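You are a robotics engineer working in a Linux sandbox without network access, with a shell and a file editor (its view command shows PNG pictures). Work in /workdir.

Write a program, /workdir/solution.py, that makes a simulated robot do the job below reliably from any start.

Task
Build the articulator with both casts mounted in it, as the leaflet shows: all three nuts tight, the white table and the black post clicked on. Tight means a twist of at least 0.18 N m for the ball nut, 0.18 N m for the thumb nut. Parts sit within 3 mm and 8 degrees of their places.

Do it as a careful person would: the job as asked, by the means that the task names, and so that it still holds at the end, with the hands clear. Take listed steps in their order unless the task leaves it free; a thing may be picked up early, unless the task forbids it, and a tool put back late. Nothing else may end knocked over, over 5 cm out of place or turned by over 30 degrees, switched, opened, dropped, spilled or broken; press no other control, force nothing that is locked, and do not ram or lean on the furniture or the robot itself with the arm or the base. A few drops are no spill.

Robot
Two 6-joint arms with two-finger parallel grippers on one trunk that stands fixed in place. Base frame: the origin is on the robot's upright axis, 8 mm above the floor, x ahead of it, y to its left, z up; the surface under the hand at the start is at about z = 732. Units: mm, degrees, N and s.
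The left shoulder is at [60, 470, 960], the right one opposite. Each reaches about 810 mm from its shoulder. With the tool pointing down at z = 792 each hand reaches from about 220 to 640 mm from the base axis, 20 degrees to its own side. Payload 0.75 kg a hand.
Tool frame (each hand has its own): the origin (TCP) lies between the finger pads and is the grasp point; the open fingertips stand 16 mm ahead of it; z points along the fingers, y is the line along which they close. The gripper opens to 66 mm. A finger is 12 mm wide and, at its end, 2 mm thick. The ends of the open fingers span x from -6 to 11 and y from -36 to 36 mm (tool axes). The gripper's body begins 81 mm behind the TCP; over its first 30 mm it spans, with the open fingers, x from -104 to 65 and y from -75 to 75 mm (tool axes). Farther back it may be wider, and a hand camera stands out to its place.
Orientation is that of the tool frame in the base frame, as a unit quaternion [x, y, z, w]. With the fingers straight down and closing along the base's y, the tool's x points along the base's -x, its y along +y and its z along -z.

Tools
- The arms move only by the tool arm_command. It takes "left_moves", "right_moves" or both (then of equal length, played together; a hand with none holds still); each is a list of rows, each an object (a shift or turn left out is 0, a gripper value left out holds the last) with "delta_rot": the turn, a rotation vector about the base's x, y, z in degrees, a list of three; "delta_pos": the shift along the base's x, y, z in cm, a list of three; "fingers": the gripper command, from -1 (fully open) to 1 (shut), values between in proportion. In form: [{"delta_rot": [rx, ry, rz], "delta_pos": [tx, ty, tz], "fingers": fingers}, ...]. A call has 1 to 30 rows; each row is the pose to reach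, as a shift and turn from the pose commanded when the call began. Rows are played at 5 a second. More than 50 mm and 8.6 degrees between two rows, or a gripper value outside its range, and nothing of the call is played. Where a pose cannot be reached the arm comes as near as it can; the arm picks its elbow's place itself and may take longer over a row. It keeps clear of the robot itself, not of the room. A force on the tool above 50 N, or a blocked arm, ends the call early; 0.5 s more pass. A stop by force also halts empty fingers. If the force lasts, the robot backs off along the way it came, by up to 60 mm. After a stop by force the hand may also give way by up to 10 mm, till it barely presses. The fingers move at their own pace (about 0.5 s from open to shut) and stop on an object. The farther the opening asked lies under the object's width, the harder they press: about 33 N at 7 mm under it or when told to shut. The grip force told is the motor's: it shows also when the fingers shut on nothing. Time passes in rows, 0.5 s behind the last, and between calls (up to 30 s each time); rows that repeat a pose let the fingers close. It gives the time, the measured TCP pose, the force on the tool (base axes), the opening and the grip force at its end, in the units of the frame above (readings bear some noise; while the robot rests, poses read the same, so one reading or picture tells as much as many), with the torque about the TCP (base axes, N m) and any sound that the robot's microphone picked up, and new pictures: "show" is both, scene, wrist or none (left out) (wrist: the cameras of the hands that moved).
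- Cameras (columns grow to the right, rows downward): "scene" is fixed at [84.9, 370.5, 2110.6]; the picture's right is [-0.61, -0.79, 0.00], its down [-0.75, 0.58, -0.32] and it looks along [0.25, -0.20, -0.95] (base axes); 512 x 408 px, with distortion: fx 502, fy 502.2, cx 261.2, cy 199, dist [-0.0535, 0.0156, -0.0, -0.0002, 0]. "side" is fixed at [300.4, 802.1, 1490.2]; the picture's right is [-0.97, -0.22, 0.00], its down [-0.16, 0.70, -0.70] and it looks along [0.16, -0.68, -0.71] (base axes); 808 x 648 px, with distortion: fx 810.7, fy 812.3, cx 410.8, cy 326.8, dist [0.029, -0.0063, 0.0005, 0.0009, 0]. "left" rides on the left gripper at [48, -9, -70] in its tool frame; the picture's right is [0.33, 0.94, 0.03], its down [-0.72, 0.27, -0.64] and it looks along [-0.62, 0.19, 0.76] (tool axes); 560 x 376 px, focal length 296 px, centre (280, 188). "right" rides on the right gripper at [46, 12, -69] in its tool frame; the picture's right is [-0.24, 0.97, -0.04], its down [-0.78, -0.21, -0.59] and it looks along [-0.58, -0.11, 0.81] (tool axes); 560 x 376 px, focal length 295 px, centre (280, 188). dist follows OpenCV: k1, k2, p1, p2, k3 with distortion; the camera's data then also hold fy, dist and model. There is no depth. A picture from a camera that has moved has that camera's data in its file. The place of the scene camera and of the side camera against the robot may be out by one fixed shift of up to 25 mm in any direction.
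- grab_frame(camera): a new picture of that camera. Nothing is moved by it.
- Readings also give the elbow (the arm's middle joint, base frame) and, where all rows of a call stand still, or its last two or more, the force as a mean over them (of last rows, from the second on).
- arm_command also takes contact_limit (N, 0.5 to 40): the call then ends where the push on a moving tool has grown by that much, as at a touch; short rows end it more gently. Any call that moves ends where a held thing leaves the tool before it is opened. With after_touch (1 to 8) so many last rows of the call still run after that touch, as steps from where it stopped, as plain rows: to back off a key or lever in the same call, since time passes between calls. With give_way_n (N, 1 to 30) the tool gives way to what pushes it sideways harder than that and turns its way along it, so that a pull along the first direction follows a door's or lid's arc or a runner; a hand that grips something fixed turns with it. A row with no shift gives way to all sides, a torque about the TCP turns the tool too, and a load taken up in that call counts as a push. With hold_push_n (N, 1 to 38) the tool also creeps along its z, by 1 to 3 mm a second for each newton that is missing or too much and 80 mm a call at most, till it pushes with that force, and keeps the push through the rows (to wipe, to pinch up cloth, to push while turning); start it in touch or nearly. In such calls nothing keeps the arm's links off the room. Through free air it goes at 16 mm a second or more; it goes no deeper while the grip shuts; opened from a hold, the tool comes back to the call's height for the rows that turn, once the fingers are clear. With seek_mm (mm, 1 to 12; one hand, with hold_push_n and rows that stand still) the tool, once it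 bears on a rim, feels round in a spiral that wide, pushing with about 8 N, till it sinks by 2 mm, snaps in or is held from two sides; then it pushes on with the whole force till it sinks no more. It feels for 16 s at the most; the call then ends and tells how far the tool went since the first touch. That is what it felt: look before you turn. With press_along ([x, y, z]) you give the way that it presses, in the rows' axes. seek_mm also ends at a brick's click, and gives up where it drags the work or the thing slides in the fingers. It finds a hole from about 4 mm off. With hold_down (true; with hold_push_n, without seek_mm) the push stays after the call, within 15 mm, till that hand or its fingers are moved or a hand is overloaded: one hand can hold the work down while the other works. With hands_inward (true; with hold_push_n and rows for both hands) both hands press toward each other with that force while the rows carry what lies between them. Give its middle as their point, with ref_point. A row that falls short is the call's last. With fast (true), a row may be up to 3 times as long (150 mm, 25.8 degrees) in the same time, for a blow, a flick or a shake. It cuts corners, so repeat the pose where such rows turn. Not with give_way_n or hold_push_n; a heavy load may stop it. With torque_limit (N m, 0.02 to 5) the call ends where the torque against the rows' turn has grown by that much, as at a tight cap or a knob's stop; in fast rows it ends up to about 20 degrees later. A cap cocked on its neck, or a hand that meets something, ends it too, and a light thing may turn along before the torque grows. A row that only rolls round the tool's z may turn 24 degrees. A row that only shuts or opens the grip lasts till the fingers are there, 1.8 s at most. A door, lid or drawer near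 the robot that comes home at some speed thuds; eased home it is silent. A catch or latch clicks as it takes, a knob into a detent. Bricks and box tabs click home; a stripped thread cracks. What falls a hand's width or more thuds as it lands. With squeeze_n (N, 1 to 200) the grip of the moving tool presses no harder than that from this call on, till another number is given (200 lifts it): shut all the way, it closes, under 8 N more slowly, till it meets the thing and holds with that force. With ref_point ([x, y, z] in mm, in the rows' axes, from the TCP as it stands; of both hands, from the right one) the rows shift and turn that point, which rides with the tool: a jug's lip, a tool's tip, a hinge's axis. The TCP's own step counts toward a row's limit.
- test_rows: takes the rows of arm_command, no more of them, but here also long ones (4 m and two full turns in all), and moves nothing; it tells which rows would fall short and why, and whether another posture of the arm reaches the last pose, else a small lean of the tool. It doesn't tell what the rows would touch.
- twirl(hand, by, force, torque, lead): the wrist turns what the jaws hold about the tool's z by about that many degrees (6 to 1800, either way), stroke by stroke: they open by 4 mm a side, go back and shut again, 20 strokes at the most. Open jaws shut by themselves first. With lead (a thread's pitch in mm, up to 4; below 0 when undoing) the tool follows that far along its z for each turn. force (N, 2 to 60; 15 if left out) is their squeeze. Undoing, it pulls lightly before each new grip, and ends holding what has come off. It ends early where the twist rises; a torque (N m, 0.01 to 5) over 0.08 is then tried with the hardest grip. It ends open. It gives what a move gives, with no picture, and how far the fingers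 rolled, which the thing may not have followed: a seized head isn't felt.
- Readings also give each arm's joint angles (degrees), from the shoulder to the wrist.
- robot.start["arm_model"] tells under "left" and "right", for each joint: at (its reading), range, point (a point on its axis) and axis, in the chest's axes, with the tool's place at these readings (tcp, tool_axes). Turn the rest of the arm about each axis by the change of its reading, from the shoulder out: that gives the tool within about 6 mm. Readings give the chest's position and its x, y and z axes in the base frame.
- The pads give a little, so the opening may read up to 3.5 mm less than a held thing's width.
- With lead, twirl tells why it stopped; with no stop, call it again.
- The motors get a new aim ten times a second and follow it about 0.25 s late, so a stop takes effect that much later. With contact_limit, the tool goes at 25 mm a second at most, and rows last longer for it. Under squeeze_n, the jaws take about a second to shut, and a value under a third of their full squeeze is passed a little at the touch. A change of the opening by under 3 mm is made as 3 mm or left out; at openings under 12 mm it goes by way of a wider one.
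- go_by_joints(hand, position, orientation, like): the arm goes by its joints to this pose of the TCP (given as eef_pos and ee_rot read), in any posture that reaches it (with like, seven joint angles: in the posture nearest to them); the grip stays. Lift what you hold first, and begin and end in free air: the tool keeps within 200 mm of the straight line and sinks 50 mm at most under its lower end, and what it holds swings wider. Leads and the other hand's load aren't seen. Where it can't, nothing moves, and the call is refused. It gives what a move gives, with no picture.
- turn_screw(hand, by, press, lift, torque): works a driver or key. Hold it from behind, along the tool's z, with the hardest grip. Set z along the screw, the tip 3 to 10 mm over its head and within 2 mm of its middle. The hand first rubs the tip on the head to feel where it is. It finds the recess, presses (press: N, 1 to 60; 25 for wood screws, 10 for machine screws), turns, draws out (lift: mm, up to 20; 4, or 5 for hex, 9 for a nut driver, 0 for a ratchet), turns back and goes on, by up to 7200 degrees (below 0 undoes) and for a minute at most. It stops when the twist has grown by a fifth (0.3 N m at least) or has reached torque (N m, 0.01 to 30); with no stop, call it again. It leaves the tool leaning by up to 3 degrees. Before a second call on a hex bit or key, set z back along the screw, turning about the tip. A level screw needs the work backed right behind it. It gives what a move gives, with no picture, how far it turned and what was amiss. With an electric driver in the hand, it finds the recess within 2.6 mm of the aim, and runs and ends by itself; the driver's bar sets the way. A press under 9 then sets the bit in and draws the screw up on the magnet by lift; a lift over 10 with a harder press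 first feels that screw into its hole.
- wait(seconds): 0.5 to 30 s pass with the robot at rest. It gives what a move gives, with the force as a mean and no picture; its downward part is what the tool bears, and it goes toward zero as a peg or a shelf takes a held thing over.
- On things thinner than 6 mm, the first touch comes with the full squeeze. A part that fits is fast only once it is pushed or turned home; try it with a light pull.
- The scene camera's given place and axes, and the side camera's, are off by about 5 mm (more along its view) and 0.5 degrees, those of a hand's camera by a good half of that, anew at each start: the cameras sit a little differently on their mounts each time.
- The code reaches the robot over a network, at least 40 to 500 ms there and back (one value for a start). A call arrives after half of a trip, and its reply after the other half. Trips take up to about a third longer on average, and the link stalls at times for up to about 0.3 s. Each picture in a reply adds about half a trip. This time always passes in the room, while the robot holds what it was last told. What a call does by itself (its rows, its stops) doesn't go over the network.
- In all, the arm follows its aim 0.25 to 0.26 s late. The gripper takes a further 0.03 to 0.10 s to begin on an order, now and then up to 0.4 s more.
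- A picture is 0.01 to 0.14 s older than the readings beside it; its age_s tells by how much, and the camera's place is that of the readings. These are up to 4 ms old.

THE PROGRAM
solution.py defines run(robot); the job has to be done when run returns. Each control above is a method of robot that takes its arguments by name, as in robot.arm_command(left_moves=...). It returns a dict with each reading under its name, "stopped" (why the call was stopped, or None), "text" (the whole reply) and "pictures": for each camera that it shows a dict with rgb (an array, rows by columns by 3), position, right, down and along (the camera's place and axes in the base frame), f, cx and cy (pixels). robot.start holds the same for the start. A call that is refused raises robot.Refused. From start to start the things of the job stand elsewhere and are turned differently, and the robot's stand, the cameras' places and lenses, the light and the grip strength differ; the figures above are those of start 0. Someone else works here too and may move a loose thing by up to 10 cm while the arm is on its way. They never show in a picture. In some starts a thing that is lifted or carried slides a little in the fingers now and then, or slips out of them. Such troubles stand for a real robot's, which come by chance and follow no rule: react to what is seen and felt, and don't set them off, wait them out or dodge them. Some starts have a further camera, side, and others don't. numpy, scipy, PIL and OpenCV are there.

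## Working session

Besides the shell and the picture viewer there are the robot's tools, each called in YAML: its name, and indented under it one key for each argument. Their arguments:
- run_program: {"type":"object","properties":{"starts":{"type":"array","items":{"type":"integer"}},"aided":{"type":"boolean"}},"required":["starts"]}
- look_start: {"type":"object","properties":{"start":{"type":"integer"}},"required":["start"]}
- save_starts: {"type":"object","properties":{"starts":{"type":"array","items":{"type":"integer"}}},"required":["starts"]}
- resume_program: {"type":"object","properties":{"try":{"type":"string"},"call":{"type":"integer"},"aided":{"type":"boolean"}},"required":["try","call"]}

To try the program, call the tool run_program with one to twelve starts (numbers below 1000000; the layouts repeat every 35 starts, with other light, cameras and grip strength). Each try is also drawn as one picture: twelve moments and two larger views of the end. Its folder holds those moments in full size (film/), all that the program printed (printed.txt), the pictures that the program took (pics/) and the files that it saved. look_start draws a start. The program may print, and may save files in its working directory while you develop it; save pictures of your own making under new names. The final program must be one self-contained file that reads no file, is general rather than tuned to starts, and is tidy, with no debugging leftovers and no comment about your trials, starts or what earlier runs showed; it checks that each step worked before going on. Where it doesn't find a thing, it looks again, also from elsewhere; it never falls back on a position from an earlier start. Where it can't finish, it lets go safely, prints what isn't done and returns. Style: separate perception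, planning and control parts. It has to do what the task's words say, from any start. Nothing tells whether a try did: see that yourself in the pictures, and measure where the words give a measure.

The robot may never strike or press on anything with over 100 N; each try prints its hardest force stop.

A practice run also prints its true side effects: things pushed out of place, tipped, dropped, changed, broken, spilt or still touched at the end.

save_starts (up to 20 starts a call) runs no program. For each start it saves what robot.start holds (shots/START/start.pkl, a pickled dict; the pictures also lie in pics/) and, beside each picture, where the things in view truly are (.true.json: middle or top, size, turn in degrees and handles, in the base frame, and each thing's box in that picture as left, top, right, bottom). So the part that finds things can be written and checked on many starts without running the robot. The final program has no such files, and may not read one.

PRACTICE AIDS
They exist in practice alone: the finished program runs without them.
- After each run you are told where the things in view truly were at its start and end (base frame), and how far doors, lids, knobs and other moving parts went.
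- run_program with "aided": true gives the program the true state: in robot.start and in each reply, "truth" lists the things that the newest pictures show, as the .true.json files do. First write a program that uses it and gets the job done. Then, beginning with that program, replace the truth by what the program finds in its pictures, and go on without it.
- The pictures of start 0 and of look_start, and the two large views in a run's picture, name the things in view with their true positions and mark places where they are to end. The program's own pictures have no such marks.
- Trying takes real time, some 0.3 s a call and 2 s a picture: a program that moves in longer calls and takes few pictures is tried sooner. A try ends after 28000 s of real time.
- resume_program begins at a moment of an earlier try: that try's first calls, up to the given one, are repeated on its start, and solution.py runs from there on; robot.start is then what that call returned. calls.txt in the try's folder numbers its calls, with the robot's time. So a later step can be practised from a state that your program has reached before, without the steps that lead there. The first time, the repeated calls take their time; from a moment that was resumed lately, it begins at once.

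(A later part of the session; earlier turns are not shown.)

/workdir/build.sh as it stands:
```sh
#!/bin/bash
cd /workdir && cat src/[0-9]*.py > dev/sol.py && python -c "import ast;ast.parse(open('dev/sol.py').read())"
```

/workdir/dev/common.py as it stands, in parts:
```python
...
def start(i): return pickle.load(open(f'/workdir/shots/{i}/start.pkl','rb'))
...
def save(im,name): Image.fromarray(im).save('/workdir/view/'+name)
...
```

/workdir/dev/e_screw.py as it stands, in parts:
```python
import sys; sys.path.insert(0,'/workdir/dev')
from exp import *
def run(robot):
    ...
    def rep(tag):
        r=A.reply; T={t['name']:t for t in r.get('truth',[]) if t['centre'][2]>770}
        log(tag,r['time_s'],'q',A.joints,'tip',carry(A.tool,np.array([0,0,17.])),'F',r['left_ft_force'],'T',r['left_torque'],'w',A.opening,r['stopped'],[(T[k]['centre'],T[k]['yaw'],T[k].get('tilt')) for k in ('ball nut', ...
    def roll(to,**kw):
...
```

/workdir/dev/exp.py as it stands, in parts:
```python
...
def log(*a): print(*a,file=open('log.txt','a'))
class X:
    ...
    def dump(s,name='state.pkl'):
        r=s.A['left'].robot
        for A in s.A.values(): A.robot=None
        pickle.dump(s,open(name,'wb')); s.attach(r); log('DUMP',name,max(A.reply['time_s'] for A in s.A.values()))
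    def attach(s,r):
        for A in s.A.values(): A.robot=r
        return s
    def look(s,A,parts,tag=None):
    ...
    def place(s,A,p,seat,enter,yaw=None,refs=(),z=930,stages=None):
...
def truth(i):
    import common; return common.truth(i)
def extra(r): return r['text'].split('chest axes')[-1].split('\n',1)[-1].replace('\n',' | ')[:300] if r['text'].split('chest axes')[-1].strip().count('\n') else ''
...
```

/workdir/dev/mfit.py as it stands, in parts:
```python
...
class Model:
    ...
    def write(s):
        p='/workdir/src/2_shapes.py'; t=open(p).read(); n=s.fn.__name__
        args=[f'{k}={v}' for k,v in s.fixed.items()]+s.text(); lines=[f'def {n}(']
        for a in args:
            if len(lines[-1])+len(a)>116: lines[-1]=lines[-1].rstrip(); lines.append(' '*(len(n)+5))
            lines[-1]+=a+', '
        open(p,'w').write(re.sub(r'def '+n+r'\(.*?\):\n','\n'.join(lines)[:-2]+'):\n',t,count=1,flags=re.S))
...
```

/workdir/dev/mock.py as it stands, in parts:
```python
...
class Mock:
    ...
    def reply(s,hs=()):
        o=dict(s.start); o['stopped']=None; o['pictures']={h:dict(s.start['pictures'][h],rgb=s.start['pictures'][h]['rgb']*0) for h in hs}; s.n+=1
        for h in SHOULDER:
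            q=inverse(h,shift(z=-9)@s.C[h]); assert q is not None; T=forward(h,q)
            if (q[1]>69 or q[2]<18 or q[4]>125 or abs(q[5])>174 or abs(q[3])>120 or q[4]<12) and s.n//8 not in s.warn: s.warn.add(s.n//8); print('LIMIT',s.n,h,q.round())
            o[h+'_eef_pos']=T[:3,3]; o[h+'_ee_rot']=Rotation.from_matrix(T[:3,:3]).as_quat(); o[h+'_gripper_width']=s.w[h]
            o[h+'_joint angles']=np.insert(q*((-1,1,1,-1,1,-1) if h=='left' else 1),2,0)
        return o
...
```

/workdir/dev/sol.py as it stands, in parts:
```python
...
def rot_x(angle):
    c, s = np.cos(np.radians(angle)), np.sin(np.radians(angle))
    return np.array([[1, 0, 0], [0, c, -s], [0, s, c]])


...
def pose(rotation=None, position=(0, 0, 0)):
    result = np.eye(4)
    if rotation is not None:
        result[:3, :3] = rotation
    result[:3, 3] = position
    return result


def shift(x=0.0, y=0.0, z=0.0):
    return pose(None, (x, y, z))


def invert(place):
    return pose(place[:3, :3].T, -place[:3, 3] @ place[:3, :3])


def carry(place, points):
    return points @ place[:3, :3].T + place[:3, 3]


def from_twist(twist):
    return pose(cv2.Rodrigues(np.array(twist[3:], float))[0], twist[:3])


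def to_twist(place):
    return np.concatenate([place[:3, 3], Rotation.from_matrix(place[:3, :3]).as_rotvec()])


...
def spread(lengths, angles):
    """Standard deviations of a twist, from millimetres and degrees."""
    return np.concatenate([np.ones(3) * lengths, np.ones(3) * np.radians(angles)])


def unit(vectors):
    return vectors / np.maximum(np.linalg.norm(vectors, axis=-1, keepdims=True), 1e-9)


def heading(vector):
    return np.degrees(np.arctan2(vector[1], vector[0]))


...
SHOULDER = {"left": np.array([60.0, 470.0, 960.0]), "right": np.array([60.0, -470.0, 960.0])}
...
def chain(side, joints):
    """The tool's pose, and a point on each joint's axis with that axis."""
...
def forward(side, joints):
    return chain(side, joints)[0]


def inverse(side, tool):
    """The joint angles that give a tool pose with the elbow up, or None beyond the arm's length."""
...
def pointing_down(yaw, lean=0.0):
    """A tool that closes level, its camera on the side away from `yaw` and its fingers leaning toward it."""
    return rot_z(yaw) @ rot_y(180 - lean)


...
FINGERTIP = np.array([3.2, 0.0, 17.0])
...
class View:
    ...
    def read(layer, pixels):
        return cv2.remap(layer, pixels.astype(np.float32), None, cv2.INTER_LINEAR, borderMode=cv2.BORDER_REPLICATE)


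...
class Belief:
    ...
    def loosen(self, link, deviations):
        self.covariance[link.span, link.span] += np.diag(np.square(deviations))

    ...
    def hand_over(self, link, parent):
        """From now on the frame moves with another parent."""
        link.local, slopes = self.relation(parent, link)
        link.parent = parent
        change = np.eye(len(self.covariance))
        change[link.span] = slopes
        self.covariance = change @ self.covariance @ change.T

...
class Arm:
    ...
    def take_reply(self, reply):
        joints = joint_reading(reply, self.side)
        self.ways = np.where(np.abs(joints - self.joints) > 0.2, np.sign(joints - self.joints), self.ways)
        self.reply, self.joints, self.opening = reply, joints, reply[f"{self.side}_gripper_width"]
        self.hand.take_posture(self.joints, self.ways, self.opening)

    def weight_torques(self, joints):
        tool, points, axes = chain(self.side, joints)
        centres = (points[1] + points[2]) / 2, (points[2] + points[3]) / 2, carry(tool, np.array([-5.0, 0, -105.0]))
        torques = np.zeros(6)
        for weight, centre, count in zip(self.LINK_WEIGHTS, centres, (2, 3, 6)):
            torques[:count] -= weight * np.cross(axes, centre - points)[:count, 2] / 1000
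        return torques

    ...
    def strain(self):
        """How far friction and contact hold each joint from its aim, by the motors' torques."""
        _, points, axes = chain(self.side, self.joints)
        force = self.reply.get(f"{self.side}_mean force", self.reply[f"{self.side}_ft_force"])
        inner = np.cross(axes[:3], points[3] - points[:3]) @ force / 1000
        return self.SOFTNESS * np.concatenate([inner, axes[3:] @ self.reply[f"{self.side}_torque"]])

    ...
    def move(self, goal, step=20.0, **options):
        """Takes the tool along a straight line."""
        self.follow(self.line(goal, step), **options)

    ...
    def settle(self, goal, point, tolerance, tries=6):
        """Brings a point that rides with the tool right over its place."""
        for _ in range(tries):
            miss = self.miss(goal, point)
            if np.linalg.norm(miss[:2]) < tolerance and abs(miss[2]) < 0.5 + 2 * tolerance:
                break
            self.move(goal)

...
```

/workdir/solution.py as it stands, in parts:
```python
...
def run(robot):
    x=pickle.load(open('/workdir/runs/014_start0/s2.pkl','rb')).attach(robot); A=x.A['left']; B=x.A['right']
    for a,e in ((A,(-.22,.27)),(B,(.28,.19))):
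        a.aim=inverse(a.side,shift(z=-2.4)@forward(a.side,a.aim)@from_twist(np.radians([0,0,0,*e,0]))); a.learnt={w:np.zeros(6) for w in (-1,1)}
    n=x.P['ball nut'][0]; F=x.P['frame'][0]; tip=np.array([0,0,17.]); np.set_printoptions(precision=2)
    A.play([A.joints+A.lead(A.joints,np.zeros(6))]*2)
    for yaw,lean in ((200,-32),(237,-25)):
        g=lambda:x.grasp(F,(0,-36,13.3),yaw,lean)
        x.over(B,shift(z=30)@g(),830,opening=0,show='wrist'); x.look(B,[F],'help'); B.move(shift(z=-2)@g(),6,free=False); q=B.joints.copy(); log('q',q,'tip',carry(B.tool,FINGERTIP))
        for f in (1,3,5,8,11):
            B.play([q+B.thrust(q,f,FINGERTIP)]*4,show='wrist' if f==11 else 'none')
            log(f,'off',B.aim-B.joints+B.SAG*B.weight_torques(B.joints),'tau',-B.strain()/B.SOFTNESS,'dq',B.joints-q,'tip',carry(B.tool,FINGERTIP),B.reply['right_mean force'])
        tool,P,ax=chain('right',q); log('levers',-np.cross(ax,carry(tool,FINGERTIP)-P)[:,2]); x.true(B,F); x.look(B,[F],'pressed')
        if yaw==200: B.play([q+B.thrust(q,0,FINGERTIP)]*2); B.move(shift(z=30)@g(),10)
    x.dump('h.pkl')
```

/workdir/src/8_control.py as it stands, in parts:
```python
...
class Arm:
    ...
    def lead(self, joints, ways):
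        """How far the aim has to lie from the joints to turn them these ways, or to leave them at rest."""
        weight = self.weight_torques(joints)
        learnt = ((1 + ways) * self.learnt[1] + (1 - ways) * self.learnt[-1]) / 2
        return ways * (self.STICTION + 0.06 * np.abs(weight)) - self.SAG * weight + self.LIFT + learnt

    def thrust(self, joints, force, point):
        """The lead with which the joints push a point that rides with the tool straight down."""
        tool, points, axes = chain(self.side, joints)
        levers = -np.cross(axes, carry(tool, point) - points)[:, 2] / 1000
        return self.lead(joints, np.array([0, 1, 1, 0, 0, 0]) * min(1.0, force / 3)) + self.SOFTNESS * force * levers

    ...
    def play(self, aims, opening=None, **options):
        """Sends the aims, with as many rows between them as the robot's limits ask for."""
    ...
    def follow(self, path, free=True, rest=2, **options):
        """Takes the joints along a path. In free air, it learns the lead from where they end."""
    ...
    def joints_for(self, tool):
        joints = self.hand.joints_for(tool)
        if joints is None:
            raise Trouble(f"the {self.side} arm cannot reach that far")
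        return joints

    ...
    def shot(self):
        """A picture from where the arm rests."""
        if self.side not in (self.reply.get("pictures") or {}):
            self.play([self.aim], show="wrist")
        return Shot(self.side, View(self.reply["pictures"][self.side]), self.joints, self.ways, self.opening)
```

```bash
cd /workdir; sed -i "s/B.reply\['right_mean force'\]/B.reply.get('right_mean force')/" solution.py; cd dev; OPENBLAS_NUM_THREADS=1 python mock.py 0 | tail -3; grep '^q' /tmp/mock/log.txt
```

```text
LIMIT 10 right [  66.   70.   46.  -29.   50. -118.]
LIMIT 16 right [  59.   62.   51.   -2.   42. -177.]
ok 21 131
q [  65.95   65.13   45.16  -31.53   48.85 -117.63] tip [413.73  99.24 749.4 ]
q [  58.7    61.72   50.74   -2.45   42.39 -177.1 ] tip [412.98  92.55 741.45]
```

resume_program:
  try: "014_start0"
  call: 83
  aided: true

```text
start 0: the program ran to its end; ended at 238 s after 21 calls; force stops 0; side effects: arti frame is still touched; arti ball is still touched; picture: runs/021_start0/film.png
truly, at the start (base frame, mm): articulator frame middle [446.0, 88.0, 782.0], turned -96.0 degrees; column middle [417.0, 413.0, 765.0], turned -156.0 degrees; column middle [331.0, 430.0, 765.0], turned -33.0 degrees; cross bar middle [581.0, 294.0, 753.0], turned 71.0 degrees; black mounting plate middle [574.0, -53.0, 740.0], turned -112.0 degrees; yellow mounted cast middle [635.0, -157.0, 751.0], turned -31.0 degrees; wax bite middle [536.0, -166.0, 752.0], turned -98.0 degrees; blue mounted cast middle [371.0, -95.0, 754.0], turned 174.0 degrees; red mounting plate middle [589.0, 48.0, 747.0], turned -54.0 degrees; upper arm middle [484.0, 305.0, 758.0], turned -104.0 degrees; incisal pin middle [397.0, 198.0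, 797.0], turned -70.0 degrees; ball nut middle [337.0, 75.0, 746.0], turned 117.0 degrees; ball nut middle [286.0, 73.0, 746.0], turned -61.0 degrees; pin table middle [290.0, 163.0, 739.0], turned 175.0 degrees; thumb nut middle [450.0, -74.0, 740.0], turned 59.0 degrees; prop post middle [542.0, 405.0, 739.0], turned 141.0 degrees
truly, at the end (base frame, mm): articulator frame middle [447.0, 89.0, 782.0], turned -97.0 degrees; column middle [497.0, 29.0, 781.0], turned -160.0 degrees; column middle [510.0, 136.0, 781.0], turned -49.0 degrees; cross bar middle [503.0, 83.0, 819.0], turned 84.0 degrees; black mounting plate middle [574.0, -53.0, 740.0], turned -112.0 degrees; yellow mounted cast middle [635.0, -157.0, 751.0], turned -31.0 degrees; wax bite middle [536.0, -166.0, 752.0], turned -98.0 degrees; blue mounted cast middle [371.0, -95.0, 754.0], turned 174.0 degrees; red mounting plate middle [589.0, 48.0, 747.0], turned -54.0 degrees; upper arm middle [484.0, 305.0, 758.0], turned -104.0 degrees; incisal pin middle [397.0, 198.0, 797.0], turned -70.0 degrees; ball nut middle [510.0, 136.0, 844.0], turned 101.0 degrees; ball nut middle [286.0, 73.0, 746.0], turned -61.0 degrees; pin table middle [290.0, 163.0, 739.0], turned 175.0 degrees; thumb nut middle [450.0, -74.0, 740.0], turned 59.0 degrees; prop post middle [542.0, 405.0, 739.0], turned 141.0 degrees
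```

```bash
cd /workdir; ./lg 330
```

```text
 look 31 help frame:none
q [ 65.81 64.24 46.49 -31.3 48.47 -117.9 ] tip [413.3 96.79 751.24]
1 off [-0.01 0.46 0.59 0.07 -0.44 -0.05] tau [ 0.39 1.46 -1.02 0.03 0.29 0.01] dq [-0.01 0.07 -0.29 0.2 0.52 0. ] tip [413.27 95.86 751.4 ] [-7.14, -17.55, 3.47]
3 off [-0.07 2. 1.04 0.81 -0.18 -0.15] tau [-0.51 7.36 4.36 -0.02 -0.24 -0.04] dq [ 0.05 0.1 -0.19 -0.11 0.42 0.1 ] tip [413.17 95.92 750.96] [2.66, 8.09, 12.33]
5 off [ 0.02 3.15 0.53 1.25 0.85 -0.15] tau [ 0.17 8.93 5.94 0.08 -0.18 -0.01] dq [-0.05 -0.26 0.61 -0.11 -0.46 0.1 ] tip [413.17 95.99 750.44] [7.3, 15.5, 14.63]
8 off [ 0.05 4.5 0.66 1.88 1.3 -0.15] tau [ 1.11 11.25 6.01 0.13 0.51 0.03] dq [-0.07 -0.41 0.92 -0.09 -0.68 0.1 ] tip [412.99 95.73 750.4 ] [4.11, 4.41, 19.27]
11 off [ 0.06 5.69 1.11 2.43 1.53 -0.15] tau [ 0.8 15.94 9.47 0.26 -0.05 0.07] dq [-0.08 -0.41 0.92 0.01 -0.68 0.1 ] tip [412.87 95.73 750.29] [8.76, 16.04, 26.77]
levers [ -0. 663.87 367.8 80.64 58.68 0.02]
 true frame [447, 89, 782.0] -97.0 0 believed [446.04 88.9 782.73] -96.4 0.0
 look 32 pressed frame:none
 look 33 help frame:q0.75 s0.33 d[-0.91 0.84 -0.07 -0. -0. -0.29]
q [ 59.08 61.2 50.01 -3.6 43.61 -175.3 ] tip [412.66 94.67 749.68]
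1 off [-0.19 0.48 0.09 1.22 0.35 -2.13] tau [ 0.37 2.68 2.56 -0.03 -0.25 -0.02] dq [ 0.08 0. 0.11 -0.9 -0.19 1.7 ] tip [414. 93.96 749.36] [6.92, 10.31, 4.33]
3 off [-0.19 1.96 0.87 1.27 0.3 -2.13] tau [0.42 6.05 2.31 0. 0.06 0.03] dq [ 0.08 0.12 -0.18 -0.9 0.11 1.7 ] tip [414.01 93.93 749.32] [-2.67, -5.92, 10.77]
5 off [-0.27 2.78 1.09 1.7 0.66 -2.43] tau [ 0.36 10.16 5.37 0.08 0.43 0.03] dq [ 0.16 0.11 -0.1 -1.29 0. 2. ] tip [414.03 93.94 749.2 ] [2.56, 3.06, 17.66]
8 off [-0.22 3.98 1.51 1.58 1.1 -2.23] tau [ 0.46 14.07 6.82 -0.08 0.47 -0.04] dq [ 0.11 0.11 -0.07 -1.1 -0.07 1.8 ] tip [414.13 93.97 749.1 ] [0.38, -0.92, 24.64]
11 off [-0.21 5.18 1.95 1.55 1.46 -2.23] tau [ 0.68 16.34 7.74 0.05 0.62 -0.01] dq [ 0.1 0.1 -0.06 -1. -0.07 1.8 ] tip [414.01 94. 749.1 ] [-0.29, -2.8, 28.67]
levers [ -0. 666.49 374.9 8.87 94.83 -0.08]
 true frame [447, 89, 782.0] -97.0 0 believed [446.97 89.72 782.65] -96.7 0.0
 look 34 pressed frame:none
DUMP h.pkl 237.6
```

```bash
cd /workdir; python - <<'E'
s=open('src/8_control.py').read()
s=s.replace("min(1.0, force / 3)) + self.SOFTNESS * force * levers","min(1.0, force / 5)) + 0.48 * self.SOFTNESS * force * levers")
open('src/8_control.py','w').write(s)
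E
./build.sh; cat > solution.py <<'E'
import sys; sys.path.insert(0,'/workdir/dev')
from exp import *
@safe
def run(robot):
    x=pickle.load(open('/workdir/runs/021_start0/h.pkl','rb')).attach(robot); A=x.A['left']; B=x.A['right']; W=x.W
    n=x.P['ball nut'][0]; F=x.P['frame'][0]; tip=np.array([0,0,17.]); tot=0
    def rep(tag):
        r=A.reply; T={t['name']:t for t in r.get('truth',[]) if t['centre'][2]>770} if r.get('pictures') else {}
        log(tag,round(tot),'tip',carry(A.tool,tip),'F',np.round(r['left_ft_force']),'T',r['left_torque'][2],'lag',round(A.aim[5]-A.joints[5],1),'w',A.opening,r['stopped'] or '',*[(*T[k]['centre'],T[k]['yaw'],T[k].get('tilt')) for k in ('ball nut','articulator frame') if k in T],extra(r))
    tw=lambda:A.reply['left_torque'][2]
    for k in range(10):
        q=A.joints.copy()
        for to in np.linspace(q[5],165,2 if tot<1800 else 12)[1:]:
            tot+=to-q[5]; q[5]=to; a=q+A.thrust(q,2 if k==0 else 0,tip); A.play([a,a],fast=True,show='wrist' if tw()>.09 else 'none')
            if tw()>.09 or to==165: rep('turn')
            if tw()>.09: x.hi=getattr(x,'hi',0)+1
            if getattr(x,'hi',0)>6: A.shot(); rep('end'); x.dump('e.pkl'); return
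        if k==0: W.belief.hand_over(n,F); W.belief.loosen(n,spread(1,1))
        q=A.joints.copy(); A.play([q+A.lead(q,np.zeros(6))]*2,opening=36)
        def goal(h):
            c=n.place()[:3,3].copy(); c[2]=W.bench_height+91.3+max(8.5-tot/360,3.5)+h; q=A.joints_for(pose(pointing_down(0),c+(0,0,17))); q[5]=-165; return q
        q=goal(8); q0=q.copy(); q0[5]=A.joints[5]; A.follow([q0,q],fast=True,show='wrist'); W.belief.loosen(n,spread((.4,.4,1),.3)); x.look(A,[n],'back' if k in (0,5) else None)
        A.follow([goal(4),goal(0)]); A.play([A.aim]*2,opening=0,show='wrist'); rep('shut'); log('   nut',n.place()[:3,3]); x.dump(f't{k}.pkl')
E
tail -1 runs/021_start0/calls.txt; cd dev; OPENBLAS_NUM_THREADS=1 python mock.py 0 | tail -3
```

```text
104 237.6 s arm_command
LIMIT 80 right [  59.   66.   51.   -3.   44. -176.]
LIMIT 88 right [  59.   66.   51.   -3.   44. -176.]
ok 90 527
```

resume_program:
  try: "021_start0"
  call: 104
  aided: true

```text
start 0: the program ran to its end; ended at 423 s after 90 calls; force stops 0; side effects: none; picture: runs/022_start0/film.png
truly, at the start (base frame, mm): articulator frame middle [446.0, 88.0, 782.0], turned -96.0 degrees; column middle [417.0, 413.0, 765.0], turned -156.0 degrees; column middle [331.0, 430.0, 765.0], turned -33.0 degrees; cross bar middle [581.0, 294.0, 753.0], turned 71.0 degrees; black mounting plate middle [574.0, -53.0, 740.0], turned -112.0 degrees; yellow mounted cast middle [635.0, -157.0, 751.0], turned -31.0 degrees; wax bite middle [536.0, -166.0, 752.0], turned -98.0 degrees; blue mounted cast middle [371.0, -95.0, 754.0], turned 174.0 degrees; red mounting plate middle [589.0, 48.0, 747.0], turned -54.0 degrees; upper arm middle [484.0, 305.0, 758.0], turned -104.0 degrees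; incisal pin middle [397.0, 198.0, 797.0], turned -70.0 degrees; ball nut middle [337.0, 75.0, 746.0], turned 117.0 degrees; ball nut middle [286.0, 73.0, 746.0], turned -61.0 degrees; pin table middle [290.0, 163.0, 739.0], turned 175.0 degrees; thumb nut middle [450.0, -74.0, 740.0], turned 59.0 degrees; prop post middle [542.0, 405.0, 739.0], turned 141.0 degrees
truly, at the end (base frame, mm): articulator frame middle [440.0, 63.0, 782.0], turned -102.0 degrees; column middle [484.0, -2.0, 781.0], turned -165.0 degrees; column middle [507.0, 103.0, 781.0], turned -55.0 degrees; cross bar middle [495.0, 51.0, 819.0], turned 78.0 degrees; black mounting plate middle [574.0, -53.0, 740.0], turned -112.0 degrees; yellow mounted cast middle [635.0, -157.0, 751.0], turned -31.0 degrees; wax bite middle [536.0, -166.0, 752.0], turned -98.0 degrees; blue mounted cast middle [371.0, -95.0, 754.0], turned 174.0 degrees; red mounting plate middle [589.0, 48.0, 747.0], turned -54.0 degrees; upper arm middle [484.0, 305.0, 758.0], turned -104.0 degrees; incisal pin middle [397.0, 198.0, 797.0], turned -70.0 degrees; ball nut middle [507.0, 103.0, 837.0], turned -25.0 degrees; ball nut middle [286.0, 73.0, 746.0], turned -61.0 degrees; pin table middle [290.0, 163.0, 739.0], turned 175.0 degrees; thumb nut middle [450.0, -74.0, 740.0], turned 59.0 degrees; prop post middle [542.0, 405.0, 739.0], turned 141.0 degrees
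```

```bash
cd /workdir; ./lg 330
```

```text
turn 165 tip [508.7 136.6 833.2] F [ 6. -4. 3.] T 0.05 lag 0.4 w 23.6 
 look 35 back ball nut:q0.56 s1.00 d[-0.2 -0.2 0.2 -0.8 -0.7 0.2]
shut 165 tip [509.1 136.4 832.7] F [ 5. -3. 6.] T 0.02 lag 0.0 w 23.6 (509, 136, 844, -64, 0) (447, 89, 782, -97, 0) 
 nut [509.4 136.5 831.9]
DUMP t0.pkl 250.4
turn 495 tip [508.6 136.8 831.9] F [-5. 4. -7.] T 0.07 lag 0.2 w 23.6 
shut 495 tip [508.1 137.7 831.9] F [ 3. -4. 7.] T 0.02 lag 0.0 w 23.8 (509, 136, 842, -34, 0) (447, 89, 782, -96, 0) 
 nut [509.5 136.5 831.2]
DUMP t1.pkl 264.6
turn 825 tip [507.3 137.4 831.2] F [-14. 10. -8.] T 0.02 lag 0.4 w 23.8 
shut 825 tip [508.5 137.2 830.8] F [-6. 5. 1.] T 0.01 lag -0.1 w 23.6 (509, 136, 841, -4, 0) (447, 89, 782, -96, 0) 
 nut [509.1 136.5 830.5]
DUMP t2.pkl 278.8
turn 1155 tip [508.1 137.4 830.1] F [ 5. -4. -4.] T 0.04 lag 0.3 w 23.6 
shut 1155 tip [507.3 138.3 825.8] F [-12. 9. 1.] T 0.02 lag 0.1 w 23.8 (509, 136, 840, 26, 0) (447, 89, 782, -96, 0) 
 nut [509. 136.5 829.2]
DUMP t3.pkl 292.9
turn 1485 tip [506.3 138.9 824.9] F [ 6. -5. 0.] T 0.03 lag 0.3 w 23.8 
shut 1485 tip [509.1 136.1 829.1] F [-7. 6. 2.] T -0.01 lag 0.1 w 23.6 (508, 137, 839, 56, 0) (447, 90, 782, -96, 0) 
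 nut [508.7 137.3 828.4]
DUMP t4.pkl 307.1
turn 1815 tip [508.8 138.6 828. ] F [-5. 4. -8.] T 0.04 lag 0.3 w 23.6 
 look 36 back ball nut:q0.58 s1.00 d[-1.1 0.1 -0.6 -0.1 -0. -0.2]
shut 1815 tip [507.8 138.3 826.6] F [-9. 7. 0.] T 0.01 lag 0.1 w 23.6 (507, 139, 838, 87, 0) (447, 90, 782, -95, 0) 
 nut [508.3 138.3 827.8]
DUMP t5.pkl 321.7
turn 2145 tip [508.2 139.4 826.1] F [ 0. 1. -5.] T 0.07 lag 0.5 w 23.6 
shut 2145 tip [508.7 137.5 829.8] F [-14. 10. 2.] T 0.02 lag 0.0 w 23.6 (507, 139, 837, 117, 0) (447, 90, 782, -95, 0) 
 nut [507.8 138.8 826.4]
DUMP t6.pkl 346.7
turn 2265 tip [505.4 136.8 829.4] F [-2. 0. 4.] T 0.18 lag 0.9 w 23.6 
turn 2295 tip [505.8 137.8 829.3] F [-5. 3. 3.] T 0.36 lag 1.9 w 23.8 (509, 136, 837, -19, 0) (447, 89, 782, -96, 0) 
turn 2325 tip [505.5 138.6 829.4] F [ 1. -1. 4.] T 0.24 lag 1.2 w 20.7 (511, 131, 837, -21, 0) (448, 87, 782, -99, 0) 
turn 2475 tip [511.3 142.3 827.7] F [ 8. -3. 2.] T 0.03 lag 0.8 w 0.0 
shut 2475 tip [507.1 140.4 826.5] F [ 2. -2. 3.] T 0.0 lag 0.1 w 0.0 (506, 104, 837, -24, 0) (441, 64, 782, -102, 0) 
 nut [507.8 138.8 826.4]
DUMP t7.pkl 372.8
turn 2806 tip [507. 142.6 823. ] F [-6. 5. -1.] T 0.05 lag 0.3 w 0.0 
shut 2806 tip [506.7 140.3 824.8] F [ 2. -1. 4.] T -0.02 lag 0.2 w 0.0 (506, 103, 837, -25, 0) (440, 63, 782, -102, 0) 
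 nut [507.8 138.8 826.4]
DUMP t8.pkl 397.8
turn 3136 tip [508.1 141.3 824. ] F [-6. 4. -2.] T 0.01 lag 0.7 w 0.0 
shut 3136 tip [507.8 139.9 822.7] F [ 4. -3. 3.] T 0.01 lag 0.1 w 0.0 (507, 103, 837, -25, 0) (440, 63, 782, -102, 0) 
 nut [507.8 138.8 826.4]
DUMP t9.pkl 423.1
```

```bash
cd /workdir; ls runs/022_start0/film; python - <<'E'
import pickle,sys
sys.path.insert(0,'dev')
from exp import *
for k in (0,3,6,7,9):
    x=pickle.load(open(f'runs/022_start0/t{k}.pkl','rb')); r=x.A['left'].reply
    print(k,r['right_eef_pos'],r['right_ft_force'],r['right_torque'],r['right_joint angles'])
E
```

```text
00_191s.png
01_205s.png
02_230s.png
03_242s.png
04_255s.png
05_284s.png
06_299s.png
07_336s.png
08_354s.png
09_373s.png
10_420s.png
11_423s.png
0 [405.6, 88.1, 762.8] [-2.0, -4.4, 29.9] [0.44, -0.29, 0.01] [59.2, 61.3, 0.0, 49.9, -4.6, 43.6, -173.6]
3 [405.3, 87.9, 762.8] [-2.5, -5.2, 32.5] [0.4, -0.3, 0.07] [59.2, 61.3, 0.0, 49.9, -4.4, 43.8, -173.7]
6 [405.0, 87.8, 762.7] [0.5, -2.9, 28.7] [0.39, -0.19, 0.04] [59.2, 61.3, 0.0, 49.8, -4.4, 43.9, -173.7]
7 [406.8, 86.4, 763.7] [-1.6, -3.2, 0.2] [0.1, -0.08, -0.03] [59.0, 61.3, 0.0, 49.7, -4.3, 44.2, -173.6]
9 [406.9, 86.4, 763.7] [-1.3, -2.2, -0.2] [0.06, -0.11, 0.0] [59.0, 61.3, 0.0, 49.7, -4.3, 44.2, -173.6]
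```

```bash
cd /workdir; cat > solution.py <<'E'
import sys; sys.path.insert(0,'/workdir/dev')
from exp import *
@safe
def run(robot):
    x=pickle.load(open('/workdir/runs/022_start0/t6.pkl','rb')).attach(robot); A=x.A['left']; B=x.A['right']; W=x.W
    n=x.P['ball nut'][0]; F=x.P['frame'][0]; tip=np.array([2.2,0,17.]); np.set_printoptions(precision=2)
    def rep(tag):
        r=A.reply; T={t['name']:t for t in r.get('truth',[]) if t['centre'][2]>770} if r.get('pictures') else {}
        log(tag,'tip',carry(A.tool,tip),'F',np.round(r['left_ft_force']),'T',r['left_torque'][2],'roll',round(A.joints[5]),'lag',round(A.aim[5]-A.joints[5],1),'w',A.opening,r['stopped'] or '',*[(*T[k]['centre'],T[k]['yaw'],T[k].get('tilt')) for k in ('ball nut','articulator frame') if k in T],extra(r),'B',r['right_eef_pos'],r['right_ft_force'])
    def neutral(a): return a.joints-a.SAG*a.weight_torques(a.joints)
    def spun(q,ang):
        T,P,_=chain('left',q); ax=unit(carry(T,tip)-P[3]); return inverse('left',shift(*P[3])@from_twist(np.r_[0,0,0,np.radians(ang)*ax])@shift(*-P[3])@T)
    A.play([A.aim]*2,opening=36)
    c=n.place()[:3,3].copy(); c[2]=W.bench_height+91.3+2.5; R=pointing_down(-37+150,.6); G=pose(R,c-R@tip)
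    A.move(shift(z=8)@G); A.move(G,4); A.settle(G,tip,.7,3); A.play([A.aim]*2,opening=0,show='wrist'); rep('shut')
    q=A.joints; A.play([(lambda p:p+A.thrust(p,0,tip))(spun(q,a)) for a in range(8,300,8)],torque_limit=.12,show='wrist'); B.take_reply(A.reply)
    for a in (A,B): log('reck',-a.strain()); a.aim=neutral(a)
    rep('stop')
    B.play([B.joints+B.thrust(B.joints,20,FINGERTIP)]*3); log(B.reply['right_ft_force'])
    q=A.joints
    for k in range(1,9):
        p=spun(q,6*k); A.play([p+A.thrust(p,0,tip)]*2,show='wrist'); rep('step')
        if A.reply['left_torque'][2]>.36: break
    A.play([neutral(A)]*2); A.play([A.aim]*2,opening=40,show='wrist'); rep('open'); A.move(shift(z=60)@A.tool,12)
    B.play([neutral(B)]*2); B.move(shift(z=30)@B.tool,10); x.dump('f.pkl')
    for a in (A,B):
        E=[]
        for k in range(10):
            a.move(shift(*np.random.default_rng(k).uniform(-8,8,2),5 if k%2 else -4)@a.tool,free=False)
            T=forward(a.side,a.aim); U=forward(a.side,neutral(a)-a.strain()); E.append(np.r_[U[:3,3]-T[:3,3],to_twist(invert(T)@U)[3:]*57.3])
        log(a.side,np.mean(E,0),np.std(E,0))
    x.dump('g.pkl')
E
grep 346.7 runs/022_start0/calls.txt; cd dev; OPENBLAS_NUM_THREADS=1 python mock.py 0 | tail -3
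```

```text
149 346.7 s arm_command
LIMIT 32 right [  59.   66.   53.   -2.   47. -177.]
LIMIT 40 right [  58.   67.   46.   -1.   45. -179.]
ok 47 351
```

resume_program:
  try: "022_start0"
  call: 149
  aided: true

```text
start 0: the program ran to its end; ended at 399 s after 33 calls; force stops 0; side effects: none; picture: runs/023_start0/film.png
truly, at the start (base frame, mm): articulator frame middle [446.0, 88.0, 782.0], turned -96.0 degrees; column middle [417.0, 413.0, 765.0], turned -156.0 degrees; column middle [331.0, 430.0, 765.0], turned -33.0 degrees; cross bar middle [581.0, 294.0, 753.0], turned 71.0 degrees; black mounting plate middle [574.0, -53.0, 740.0], turned -112.0 degrees; yellow mounted cast middle [635.0, -157.0, 751.0], turned -31.0 degrees; wax bite middle [536.0, -166.0, 752.0], turned -98.0 degrees; blue mounted cast middle [371.0, -95.0, 754.0], turned 174.0 degrees; red mounting plate middle [589.0, 48.0, 747.0], turned -54.0 degrees; upper arm middle [484.0, 305.0, 758.0], turned -104.0 degrees; incisal pin middle [397.0, 198.0, 797.0], turned -70.0 degrees; ball nut middle [337.0, 75.0, 746.0], turned 117.0 degrees; ball nut middle [286.0, 73.0, 746.0], turned -61.0 degrees; pin table middle [290.0, 163.0, 739.0], turned 175.0 degrees; thumb nut middle [450.0, -74.0, 740.0], turned 59.0 degrees; prop post middle [542.0, 405.0, 739.0], turned 141.0 degrees
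truly, at the end (base frame, mm): articulator frame middle [447.0, 90.0, 782.0], turned -95.0 degrees; column middle [498.0, 32.0, 781.0], turned -158.0 degrees; column middle [507.0, 139.0, 781.0], turned -47.0 degrees; cross bar middle [503.0, 85.0, 819.0], turned 85.0 degrees; black mounting plate middle [574.0, -53.0, 740.0], turned -112.0 degrees; yellow mounted cast middle [635.0, -157.0, 751.0], turned -31.0 degrees; wax bite middle [536.0, -166.0, 752.0], turned -98.0 degrees; blue mounted cast middle [371.0, -95.0, 754.0], turned 174.0 degrees; red mounting plate middle [589.0, 48.0, 747.0], turned -54.0 degrees; upper arm middle [484.0, 305.0, 758.0], turned -104.0 degrees; incisal pin middle [397.0, 198.0, 797.0], turned -70.0 degrees; ball nut middle [507.0, 139.0, 837.0], turned -13.0 degrees; ball nut middle [286.0, 73.0, 746.0], turned -61.0 degrees; pin table middle [290.0, 163.0, 739.0], turned 175.0 degrees; thumb nut middle [450.0, -74.0, 740.0], turned 59.0 degrees; prop post middle [542.0, 405.0, 739.0], turned 141.0 degrees
```

```bash
cd /workdir; ./lg 420
```

```text
shut tip [506.99 138.62 825.59] F [ 15. -11. 0.] T -0.02 roll -148 lag 0.6 w 24.1 (507, 139, 837, 118, 0) (447, 90, 782, -95, 0) B [404.9, 87.9, 762.8] [-0.2, -3.6, 30.1]
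reck [-0.46 1.43 0.59 0.47 0.23 -0.49]
reck [ 0. 1.98 0.76 -0.08 -0.39 0.01]
stop tip [505.55 140.06 824.92] F [2. 0. 5.] T -0.17 roll -15 lag 0.0 w 23.8 stopped in row 19 (left hand): the torque grew by the amount asked; the commanded pose is now the measured one stopped in row 19 (left hand): the torque grew by the amount asked; the commanded pose is now the measured one B [405, 87.8, 763.0] [1.5, 2.5, 5.7]
[4.4, 7.3, 24.0]
step tip [505.59 139.99 825.02] F [ 7. -5. 3.] T 0.29 roll -12 lag 2.9 w 23.8 (507, 139, 837, -9, 0) (447, 90, 782, -95, 0) B [405, 87.8, 762.9] [4.2, 7.7, 23.1]
step tip [505.92 139.81 824.9 ] F [12. -9. 5.] T 0.38 roll -6 lag 3.2 w 23.8 (507, 139, 837, -13, 0) (447, 90, 782, -95, 0) B [405, 87.8, 762.9] [3.7, 7.9, 24.1]
open tip [505.92 139.87 824.89] F [-1. 1. 0.] T 0.01 roll -7 lag 0.8 w 39.8 (507, 139, 837, -13, 0) (447, 90, 782, -95, 0) B [405, 87.8, 762.9] [2.6, 5.5, 25.3]
DUMP f.pkl 370.9
left [ 0.11 0.71 0.71 0.05 -0.08 -0.95] [0.68 1.04 2.29 0.09 0.11 0.18]
right [-0.56 0.45 -0.5 -0.03 -0.04 0.28] [1.16 1.04 2.35 0.13 0.19 0.33]
DUMP g.pkl 399.0
```

```bash
cd /workdir/dev; cat common.py; rm -f ../view/a.png; python - <<'E'
from common import *
import cv2,numpy as np
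ims=[]
for i in range(35):
    s=start(i)
    if 'side' in s['pictures']:
        im=s['pictures']['side']['rgb'].copy(); cv2.putText(im,str(i),(10,30),0,1,(255,255,0),2); ims.append(im)
    if len(ims)==4: break
from PIL import Image
ims=[cv2.resize(i,(808,648)) for i in ims]
Image.fromarray(np.vstack([np.hstack(ims[:2]),np.hstack(ims[2:])])).save('../view/a.png')
E
```

```text
import pickle, json, numpy as np, cv2, glob, os
from PIL import Image
def start(i): return pickle.load(open(f'/workdir/shots/{i}/start.pkl','rb'))
def truth(i):
    out={}
    for f in sorted(glob.glob(f'/workdir/shots/{i}/pics/*.true.json')):
        for t in json.load(open(f))['things']:
            out[(t['name'],tuple(t['centre']))]=t
    return list(out.values())
def grid(ims,cols,scale=1.0,labels=None):
    ims=[cv2.resize(np.ascontiguousarray(i),None,fx=scale,fy=scale,interpolation=cv2.INTER_CUBIC if scale>1 else cv2.INTER_AREA) for i in ims]
    h=max(i.shape[0] for i in ims); w=max(i.shape[1] for i in ims)
    rows=(len(ims)+cols-1)//cols
    G=np.zeros((rows*h,cols*w,3),np.uint8)
    for k,i in enumerate(ims):
        if labels: cv2.putText(i,str(labels[k]),(4,16),cv2.FONT_HERSHEY_SIMPLEX,0.5,(255,255,0),1)
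        G[k//cols*h:k//cols*h+i.shape[0],k%cols*w:k%cols*w+i.shape[1]]=i
    return G
def save(im,name): Image.fromarray(im).save('/workdir/view/'+name)
def pic(run,name):
    d=glob.glob(f'/workdir/runs/{run:03d}_*')[0] if isinstance(run,int) else run
    p=json.load(open(f'{d}/pics/{name}.json'))
    for k in('position','right','down','along'): p[k]=np.array(p[k])
    p['rgb']=np.array(Image.open(f'{d}/pics/{name}.png').convert('RGB')); p['name']=name
    return p
def names(run,pat='*'):
    d=glob.glob(f'/workdir/runs/{run:03d}_*')[0] if isinstance(run,int) else run
    return sorted((os.path.basename(f)[:-4] for f in glob.glob(f'{d}/pics/{pat}.png')),key=lambda n:int(n.split('_')[0]))
np.set_printoptions(precision=2,suppress=True,linewidth=200)
```

View /workdir/view/a.png

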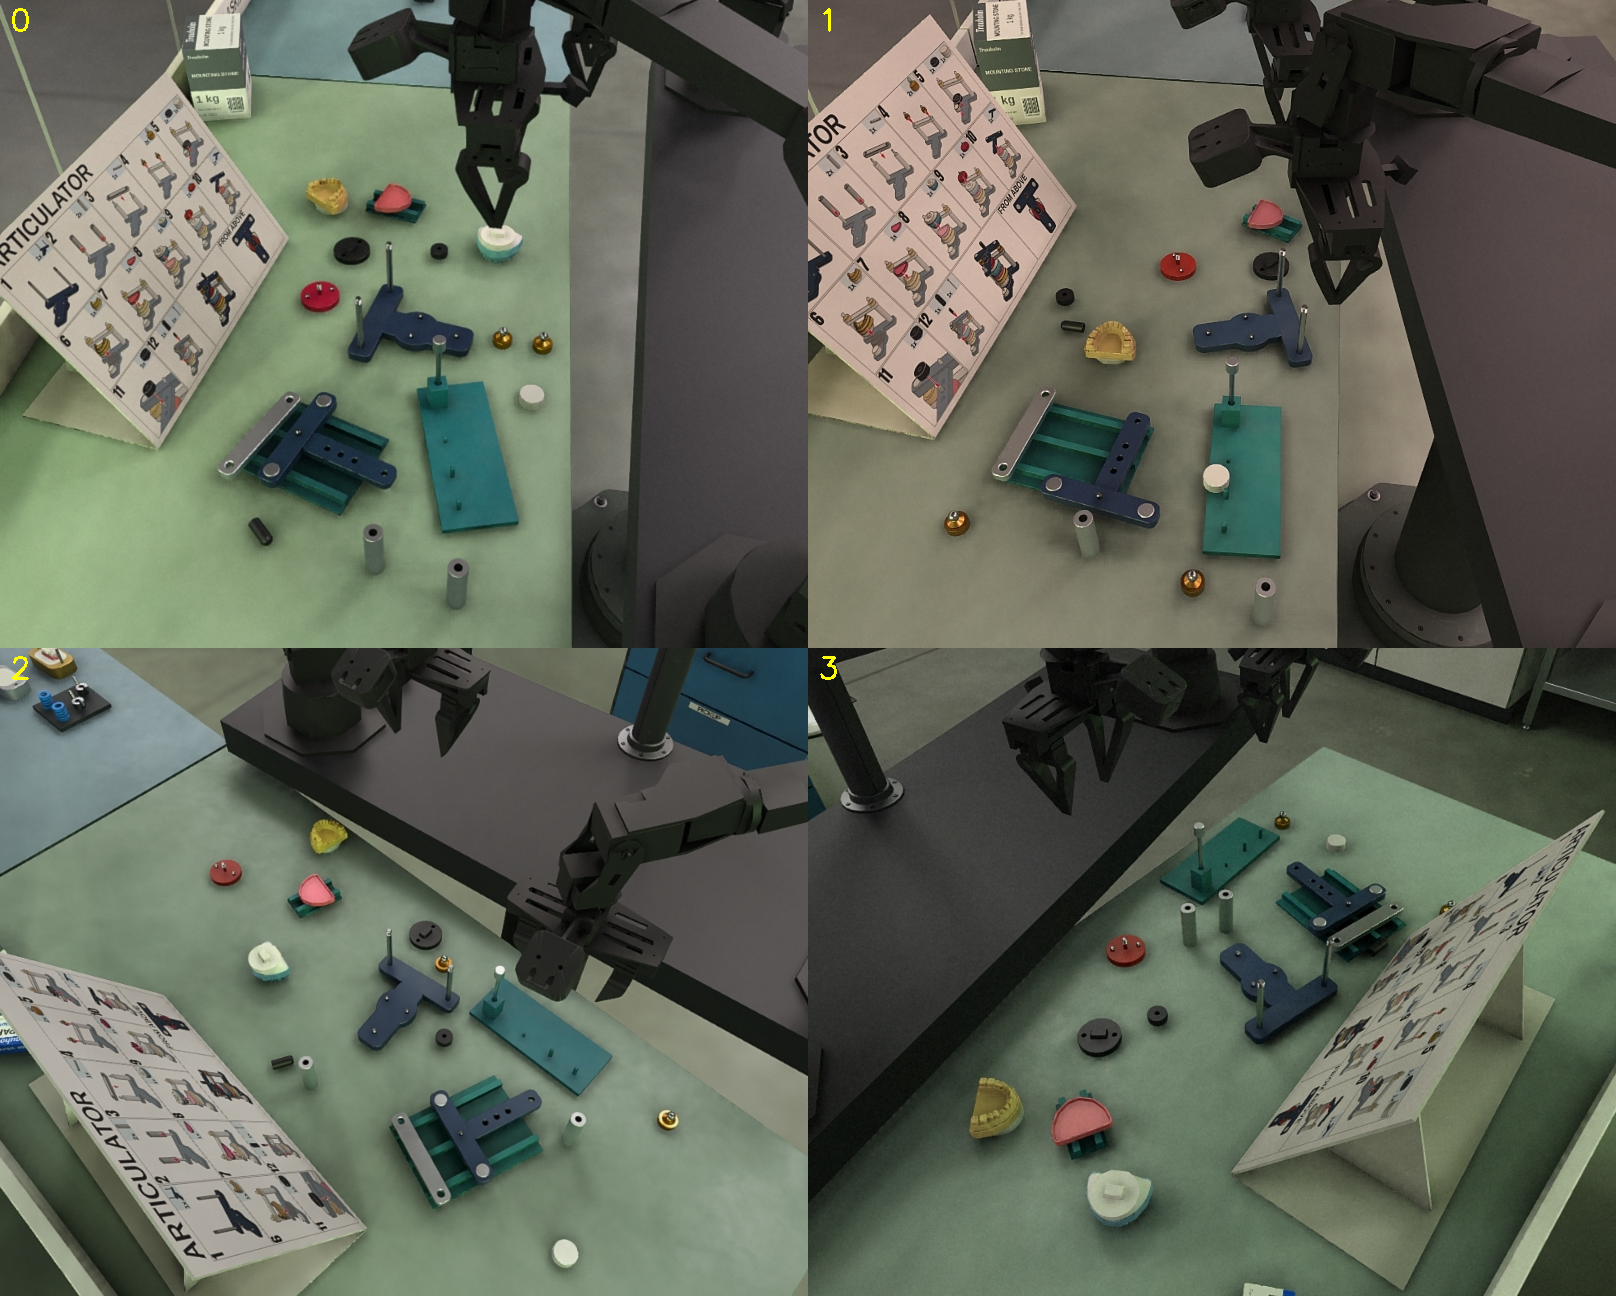

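```bash
cd /workdir/dev; cat > reach.py <<'E'
from exp import *
import common
def ok(h,p,yaw,lean,tilt):
    R=pointing_down(yaw,lean)@rot_x(tilt); q=inverse(h,pose(R,p-R@FINGERTIP))
    return q is not None and q[1]<69 and q[2]>26 and 14<q[4]<123 and abs(q[3])<130
for name,dyaw,z in (('yellow mounted cast',0,13),('blue mounted cast',0,14),('wax bite',0,2),('cross bar',0,2),('upper arm',90,2),('prop post',0,3),('black mounting plate',None,2),('red mounting plate',None,2),('ball nut',None,2),('thumb nut',None,5),('pin table',None,3),('column',None,45),('incisal pin',None,97)):
    out=[]; hands={'l':0,'r':0,'lr':0,'':0}
    for i in range(35):
        for t in common.truth(i):
            if t['name']!=name: continue
            p=np.array(t['centre'])+(0,0,z-t['size'][2]/2)
            Y=lambda h:[heading(p-SHOULDER[h])] if dyaw is None else [t['yaw']+dyaw,t['yaw']+dyaw+180]
            c=[(abs(tl),l,h[0]) for h in SHOULDER for y in Y(h) for l in range(0,46,5) for tl in range(-40,41,5) if ok(h,p,y,l,tl)]
            hands[''.join(sorted({k[2] for k in c if k[0]==0 and k[1]<=30}))]+=1
            b=min(c) if c else None
            if b is None or b[0] or b[1]>15: out.append(f'{i}:{b}'.replace(' ','').replace("'",''))
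    print(name,hands,*out)
a=common.start(0)['arm_model']['left']; print([j['range'] for j in a['joints']] if 'joints' in a else a)
E
python reach.py
```

```text
yellow mounted cast {'l': 0, 'r': 28, 'lr': 5, '': 2} 0:(5,30,r) 1:(0,35,l) 4:(0,20,r) 20:(0,25,l) 27:(0,20,r)
blue mounted cast {'l': 1, 'r': 31, 'lr': 2, '': 1} 6:(0,20,r) 14:(0,25,l) 15:(35,10,r)
wax bite {'l': 0, 'r': 32, 'lr': 2, '': 1} 33:(5,0,r)
cross bar {'l': 28, 'r': 0, 'lr': 0, '': 7} 1:(15,15,l) 2:(5,0,l) 5:(5,10,l) 9:(0,45,r) 12:(0,30,l) 13:(0,20,l) 19:(15,30,l) 21:(25,0,l) 25:(30,0,l)
upper arm {'l': 33, 'r': 0, 'lr': 1, '': 1} 25:(0,35,r)
prop post {'l': 18, 'r': 4, 'lr': 7, '': 6} 1:(10,35,r) 2:(5,10,r) 21:(0,35,r) 23:(5,20,l) 25:(0,40,r) 29:(0,20,l) 30:(5,25,l)
black mounting plate {'l': 1, 'r': 25, 'lr': 9, '': 0} 0:(0,20,r) 33:(0,30,l)
red mounting plate {'l': 1, 'r': 30, 'lr': 3, '': 1} 0:(0,25,l) 10:(0,20,r) 14:(0,20,r) 15:(0,35,l) 20:(0,30,r) 30:(0,25,r)
ball nut {'l': 44, 'r': 4, 'lr': 22, '': 0} 1:(0,25,l) 8:(0,20,r) 10:(0,20,l) 19:(0,20,r)
thumb nut {'l': 12, 'r': 4, 'lr': 19, '': 0} 1:(0,20,r) 10:(0,25,l) 24:(0,20,l)
pin table {'l': 24, 'r': 1, 'lr': 10, '': 0} 24:(0,20,l)
column {'l': 41, 'r': 3, 'lr': 26, '': 0} 8:(0,30,l) 10:(0,20,l) 12:(0,25,l) 12:(0,25,l) 29:(0,20,l)
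incisal pin {'l': 12, 'r': 0, 'lr': 23, '': 0}
{'at': [39.02, 1.3, 0.0, 82.14, -0.03, 97.18, 38.84], 'range': [[-175.0, 175.0], [-104.0, 70.0], [0.0, 0.0], [2.0, 178.0], [-175.0, 175.0], [-105.0, 126.0], [-175.0, 175.0]], 'point': [[60.0, 470.0, -48.0], [60.0, 470.0, 0.0], [60.0, 470.0, 0.0], [111.5, 428.2, 298.6], [265.9, 303.2, 321.4], [343.1, 240.6, 332.9], [342.3, 241.4, 228.1]], 'axis': [[0.0, 0.0, -1.0], [0.6295, 0.777, 0.0], [0.0, 0.0, 0.0], [0.6295, 0.777, 0.0], [-0.7719, 0.6254, -0.1143], [0.6295, 0.777, 0.0004], [0.008, -0.0071, 0.9999]], 'slides': [False, False, False, False, False, False, False], 'tcp': [341.6, 242.0, 133.1], 'tool_axes': [[-1.0, 0.0022, 0.0073], [0.0022, 1.0, 0.0071], [-0.0072, 0.0071, -0.9999]]}
```

```bash
cd /workdir/dev; cat mfit.py | cut -c1-240; ls -la ../runs/006_start0/log.pkl *.pkl
```

```text
# helpers for fitting shape dimensions
from common import *
import sol,kin,inspect,re
from sol import *
from scipy.spatial import cKDTree
def campose(p):
    R=np.array([p['right'],p['down'],p['along']]).T; U,_,Vt=np.linalg.svd(R); return pose(U@Vt,p['position'])
class Model:
    def __init__(s,fn,**fixed):
        s.fn,s.fixed=fn,fixed
        s.d={k:np.array(v.default,float) for k,v in inspect.signature(fn).parameters.items() if k not in fixed}
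        s.x=np.concatenate([v.ravel() for v in s.d.values()]); s.x0=s.x.copy(); s.build()
    def kw(s,x):
        o={};i=0
        for k,v in s.d.items(): o[k]=x[i:i+v.size].reshape(v.shape) if v.shape else float(x[i]); i+=v.size
        return o
    def build(s):
        pcs=s.fn(**s.kw(s.x),**s.fixed); s.shape=sh=Shape(pcs); C=np.vstack([p.corners for p in pcs]); off=0; rec=[]
        for p in pcs:
            a,b,_,_=p.edges(); t=cKDTree(p.corners); ia=t.query(a)[1]+off; ib=t.query(b)[1]+off; off+=len(p.corners)
            n=np.ceil(np.linalg.norm(b-a,axis=1)/Shape.STEP).astype(int)
            r=np.array([(i,j,(k+.5)/m) for i,j,m in zip(ia,ib,n) for k in range(m)])
            P=C[r[:,0].astype(int)]*(1-r[:,2:])+C[r[:,1].astype(int)]*r[:,2:]
            q=sh.sample(p)[0]
            if len(q): rec.append(r[cKDTree(P).query(q)[1]])
        r=np.vstack(rec); D=np.zeros((len(r),3,len(s.x)))
        for k in range(len(s.x)):
            x=s.x.copy(); x[k]+=1e-3; d=(np.vstack([p.corners for p in s.fn(**s.kw(x),**s.fixed)])-C)/1e-3
            D[:,:,k]=d[r[:,0].astype(int)]*(1-r[:,2:])+d[r[:,1].astype(int)]*r[:,2:]
        s.D=D; s.unit=1/np.maximum(np.linalg.norm(D,axis=1).max(0),.5)
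    def text(s,x=None,nd=1):
        f=lambda v:'('+', '.join(f(u) for u in v)+')' if np.ndim(v) else str(round(float(v),nd if abs(v)>1.5 else 2))
        return [f'{k}={f(v)}' for k,v in s.kw(s.x if x is None else x).items()]
    def write(s):
        p='/workdir/src/2_shapes.py'; t=open(p).read(); n=s.fn.__name__
        args=[f'{k}={v}' for k,v in s.fixed.items()]+s.text(); lines=[f'def {n}(']
        for a in args:
            if len(lines[-1])+len(a)>116: lines[-1]=lines[-1].rstrip(); lines.append(' '*(len(n)+5))
            lines[-1]+=a+', '
        open(p,'w').write(re.sub(r'def '+n+r'\(.*?\):\n','\n'.join(lines)[:-2]+'):\n',t,count=1,flags=re.S))
def rows(c,m,win):
    g,cl=c.measure(win+.4); w=c.weights*cl/(1+(g/win)**2)**2*.5
    J=np.einsum('ni,nij->nj',c.normals,c.motion)
    return g,w,J,np.einsum('ni,nik->nk',J[:,:3],m.D[c.index])
def overlay(rgb,pts,size=None,gam=.7,pad=8):
    im=(255*(rgb/255.)**gam).astype(np.uint8); k=1; o=np.zeros(2)
    if size:
        lo,hi=pts.min(0),pts.max(0); k=size/((hi-lo).max()+2*pad); o=size/2-k*(lo+hi)/2
        im=cv2.warpAffine(im,np.array([[k,0,o[0]],[0,k,o[1]]]),(size,size),flags=cv2.INTER_CUBIC)
    u=np.round(pts*k+o).astype(int); u=u[(u>=0).all(1)&(u<np.array(im.shape[1::-1])-1).all(1)]
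    im=np.ascontiguousarray(im); im[u[:,1],u[:,0]]=(255,0,255)
    if size: im[u[:,1],u[:,0]+1]=(255,0,255); im[u[:,1]+1,u[:,0]]=(0,255,0)
    return im
-rw-r--r-- 1 agent agent 57210074 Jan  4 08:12 ../runs/006_start0/log.pkl
-rw-r--r-- 1 agent agent  6319248 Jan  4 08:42 fing.pkl
-rw-r--r-- 1 agent agent   812793 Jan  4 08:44 ov.pkl
```

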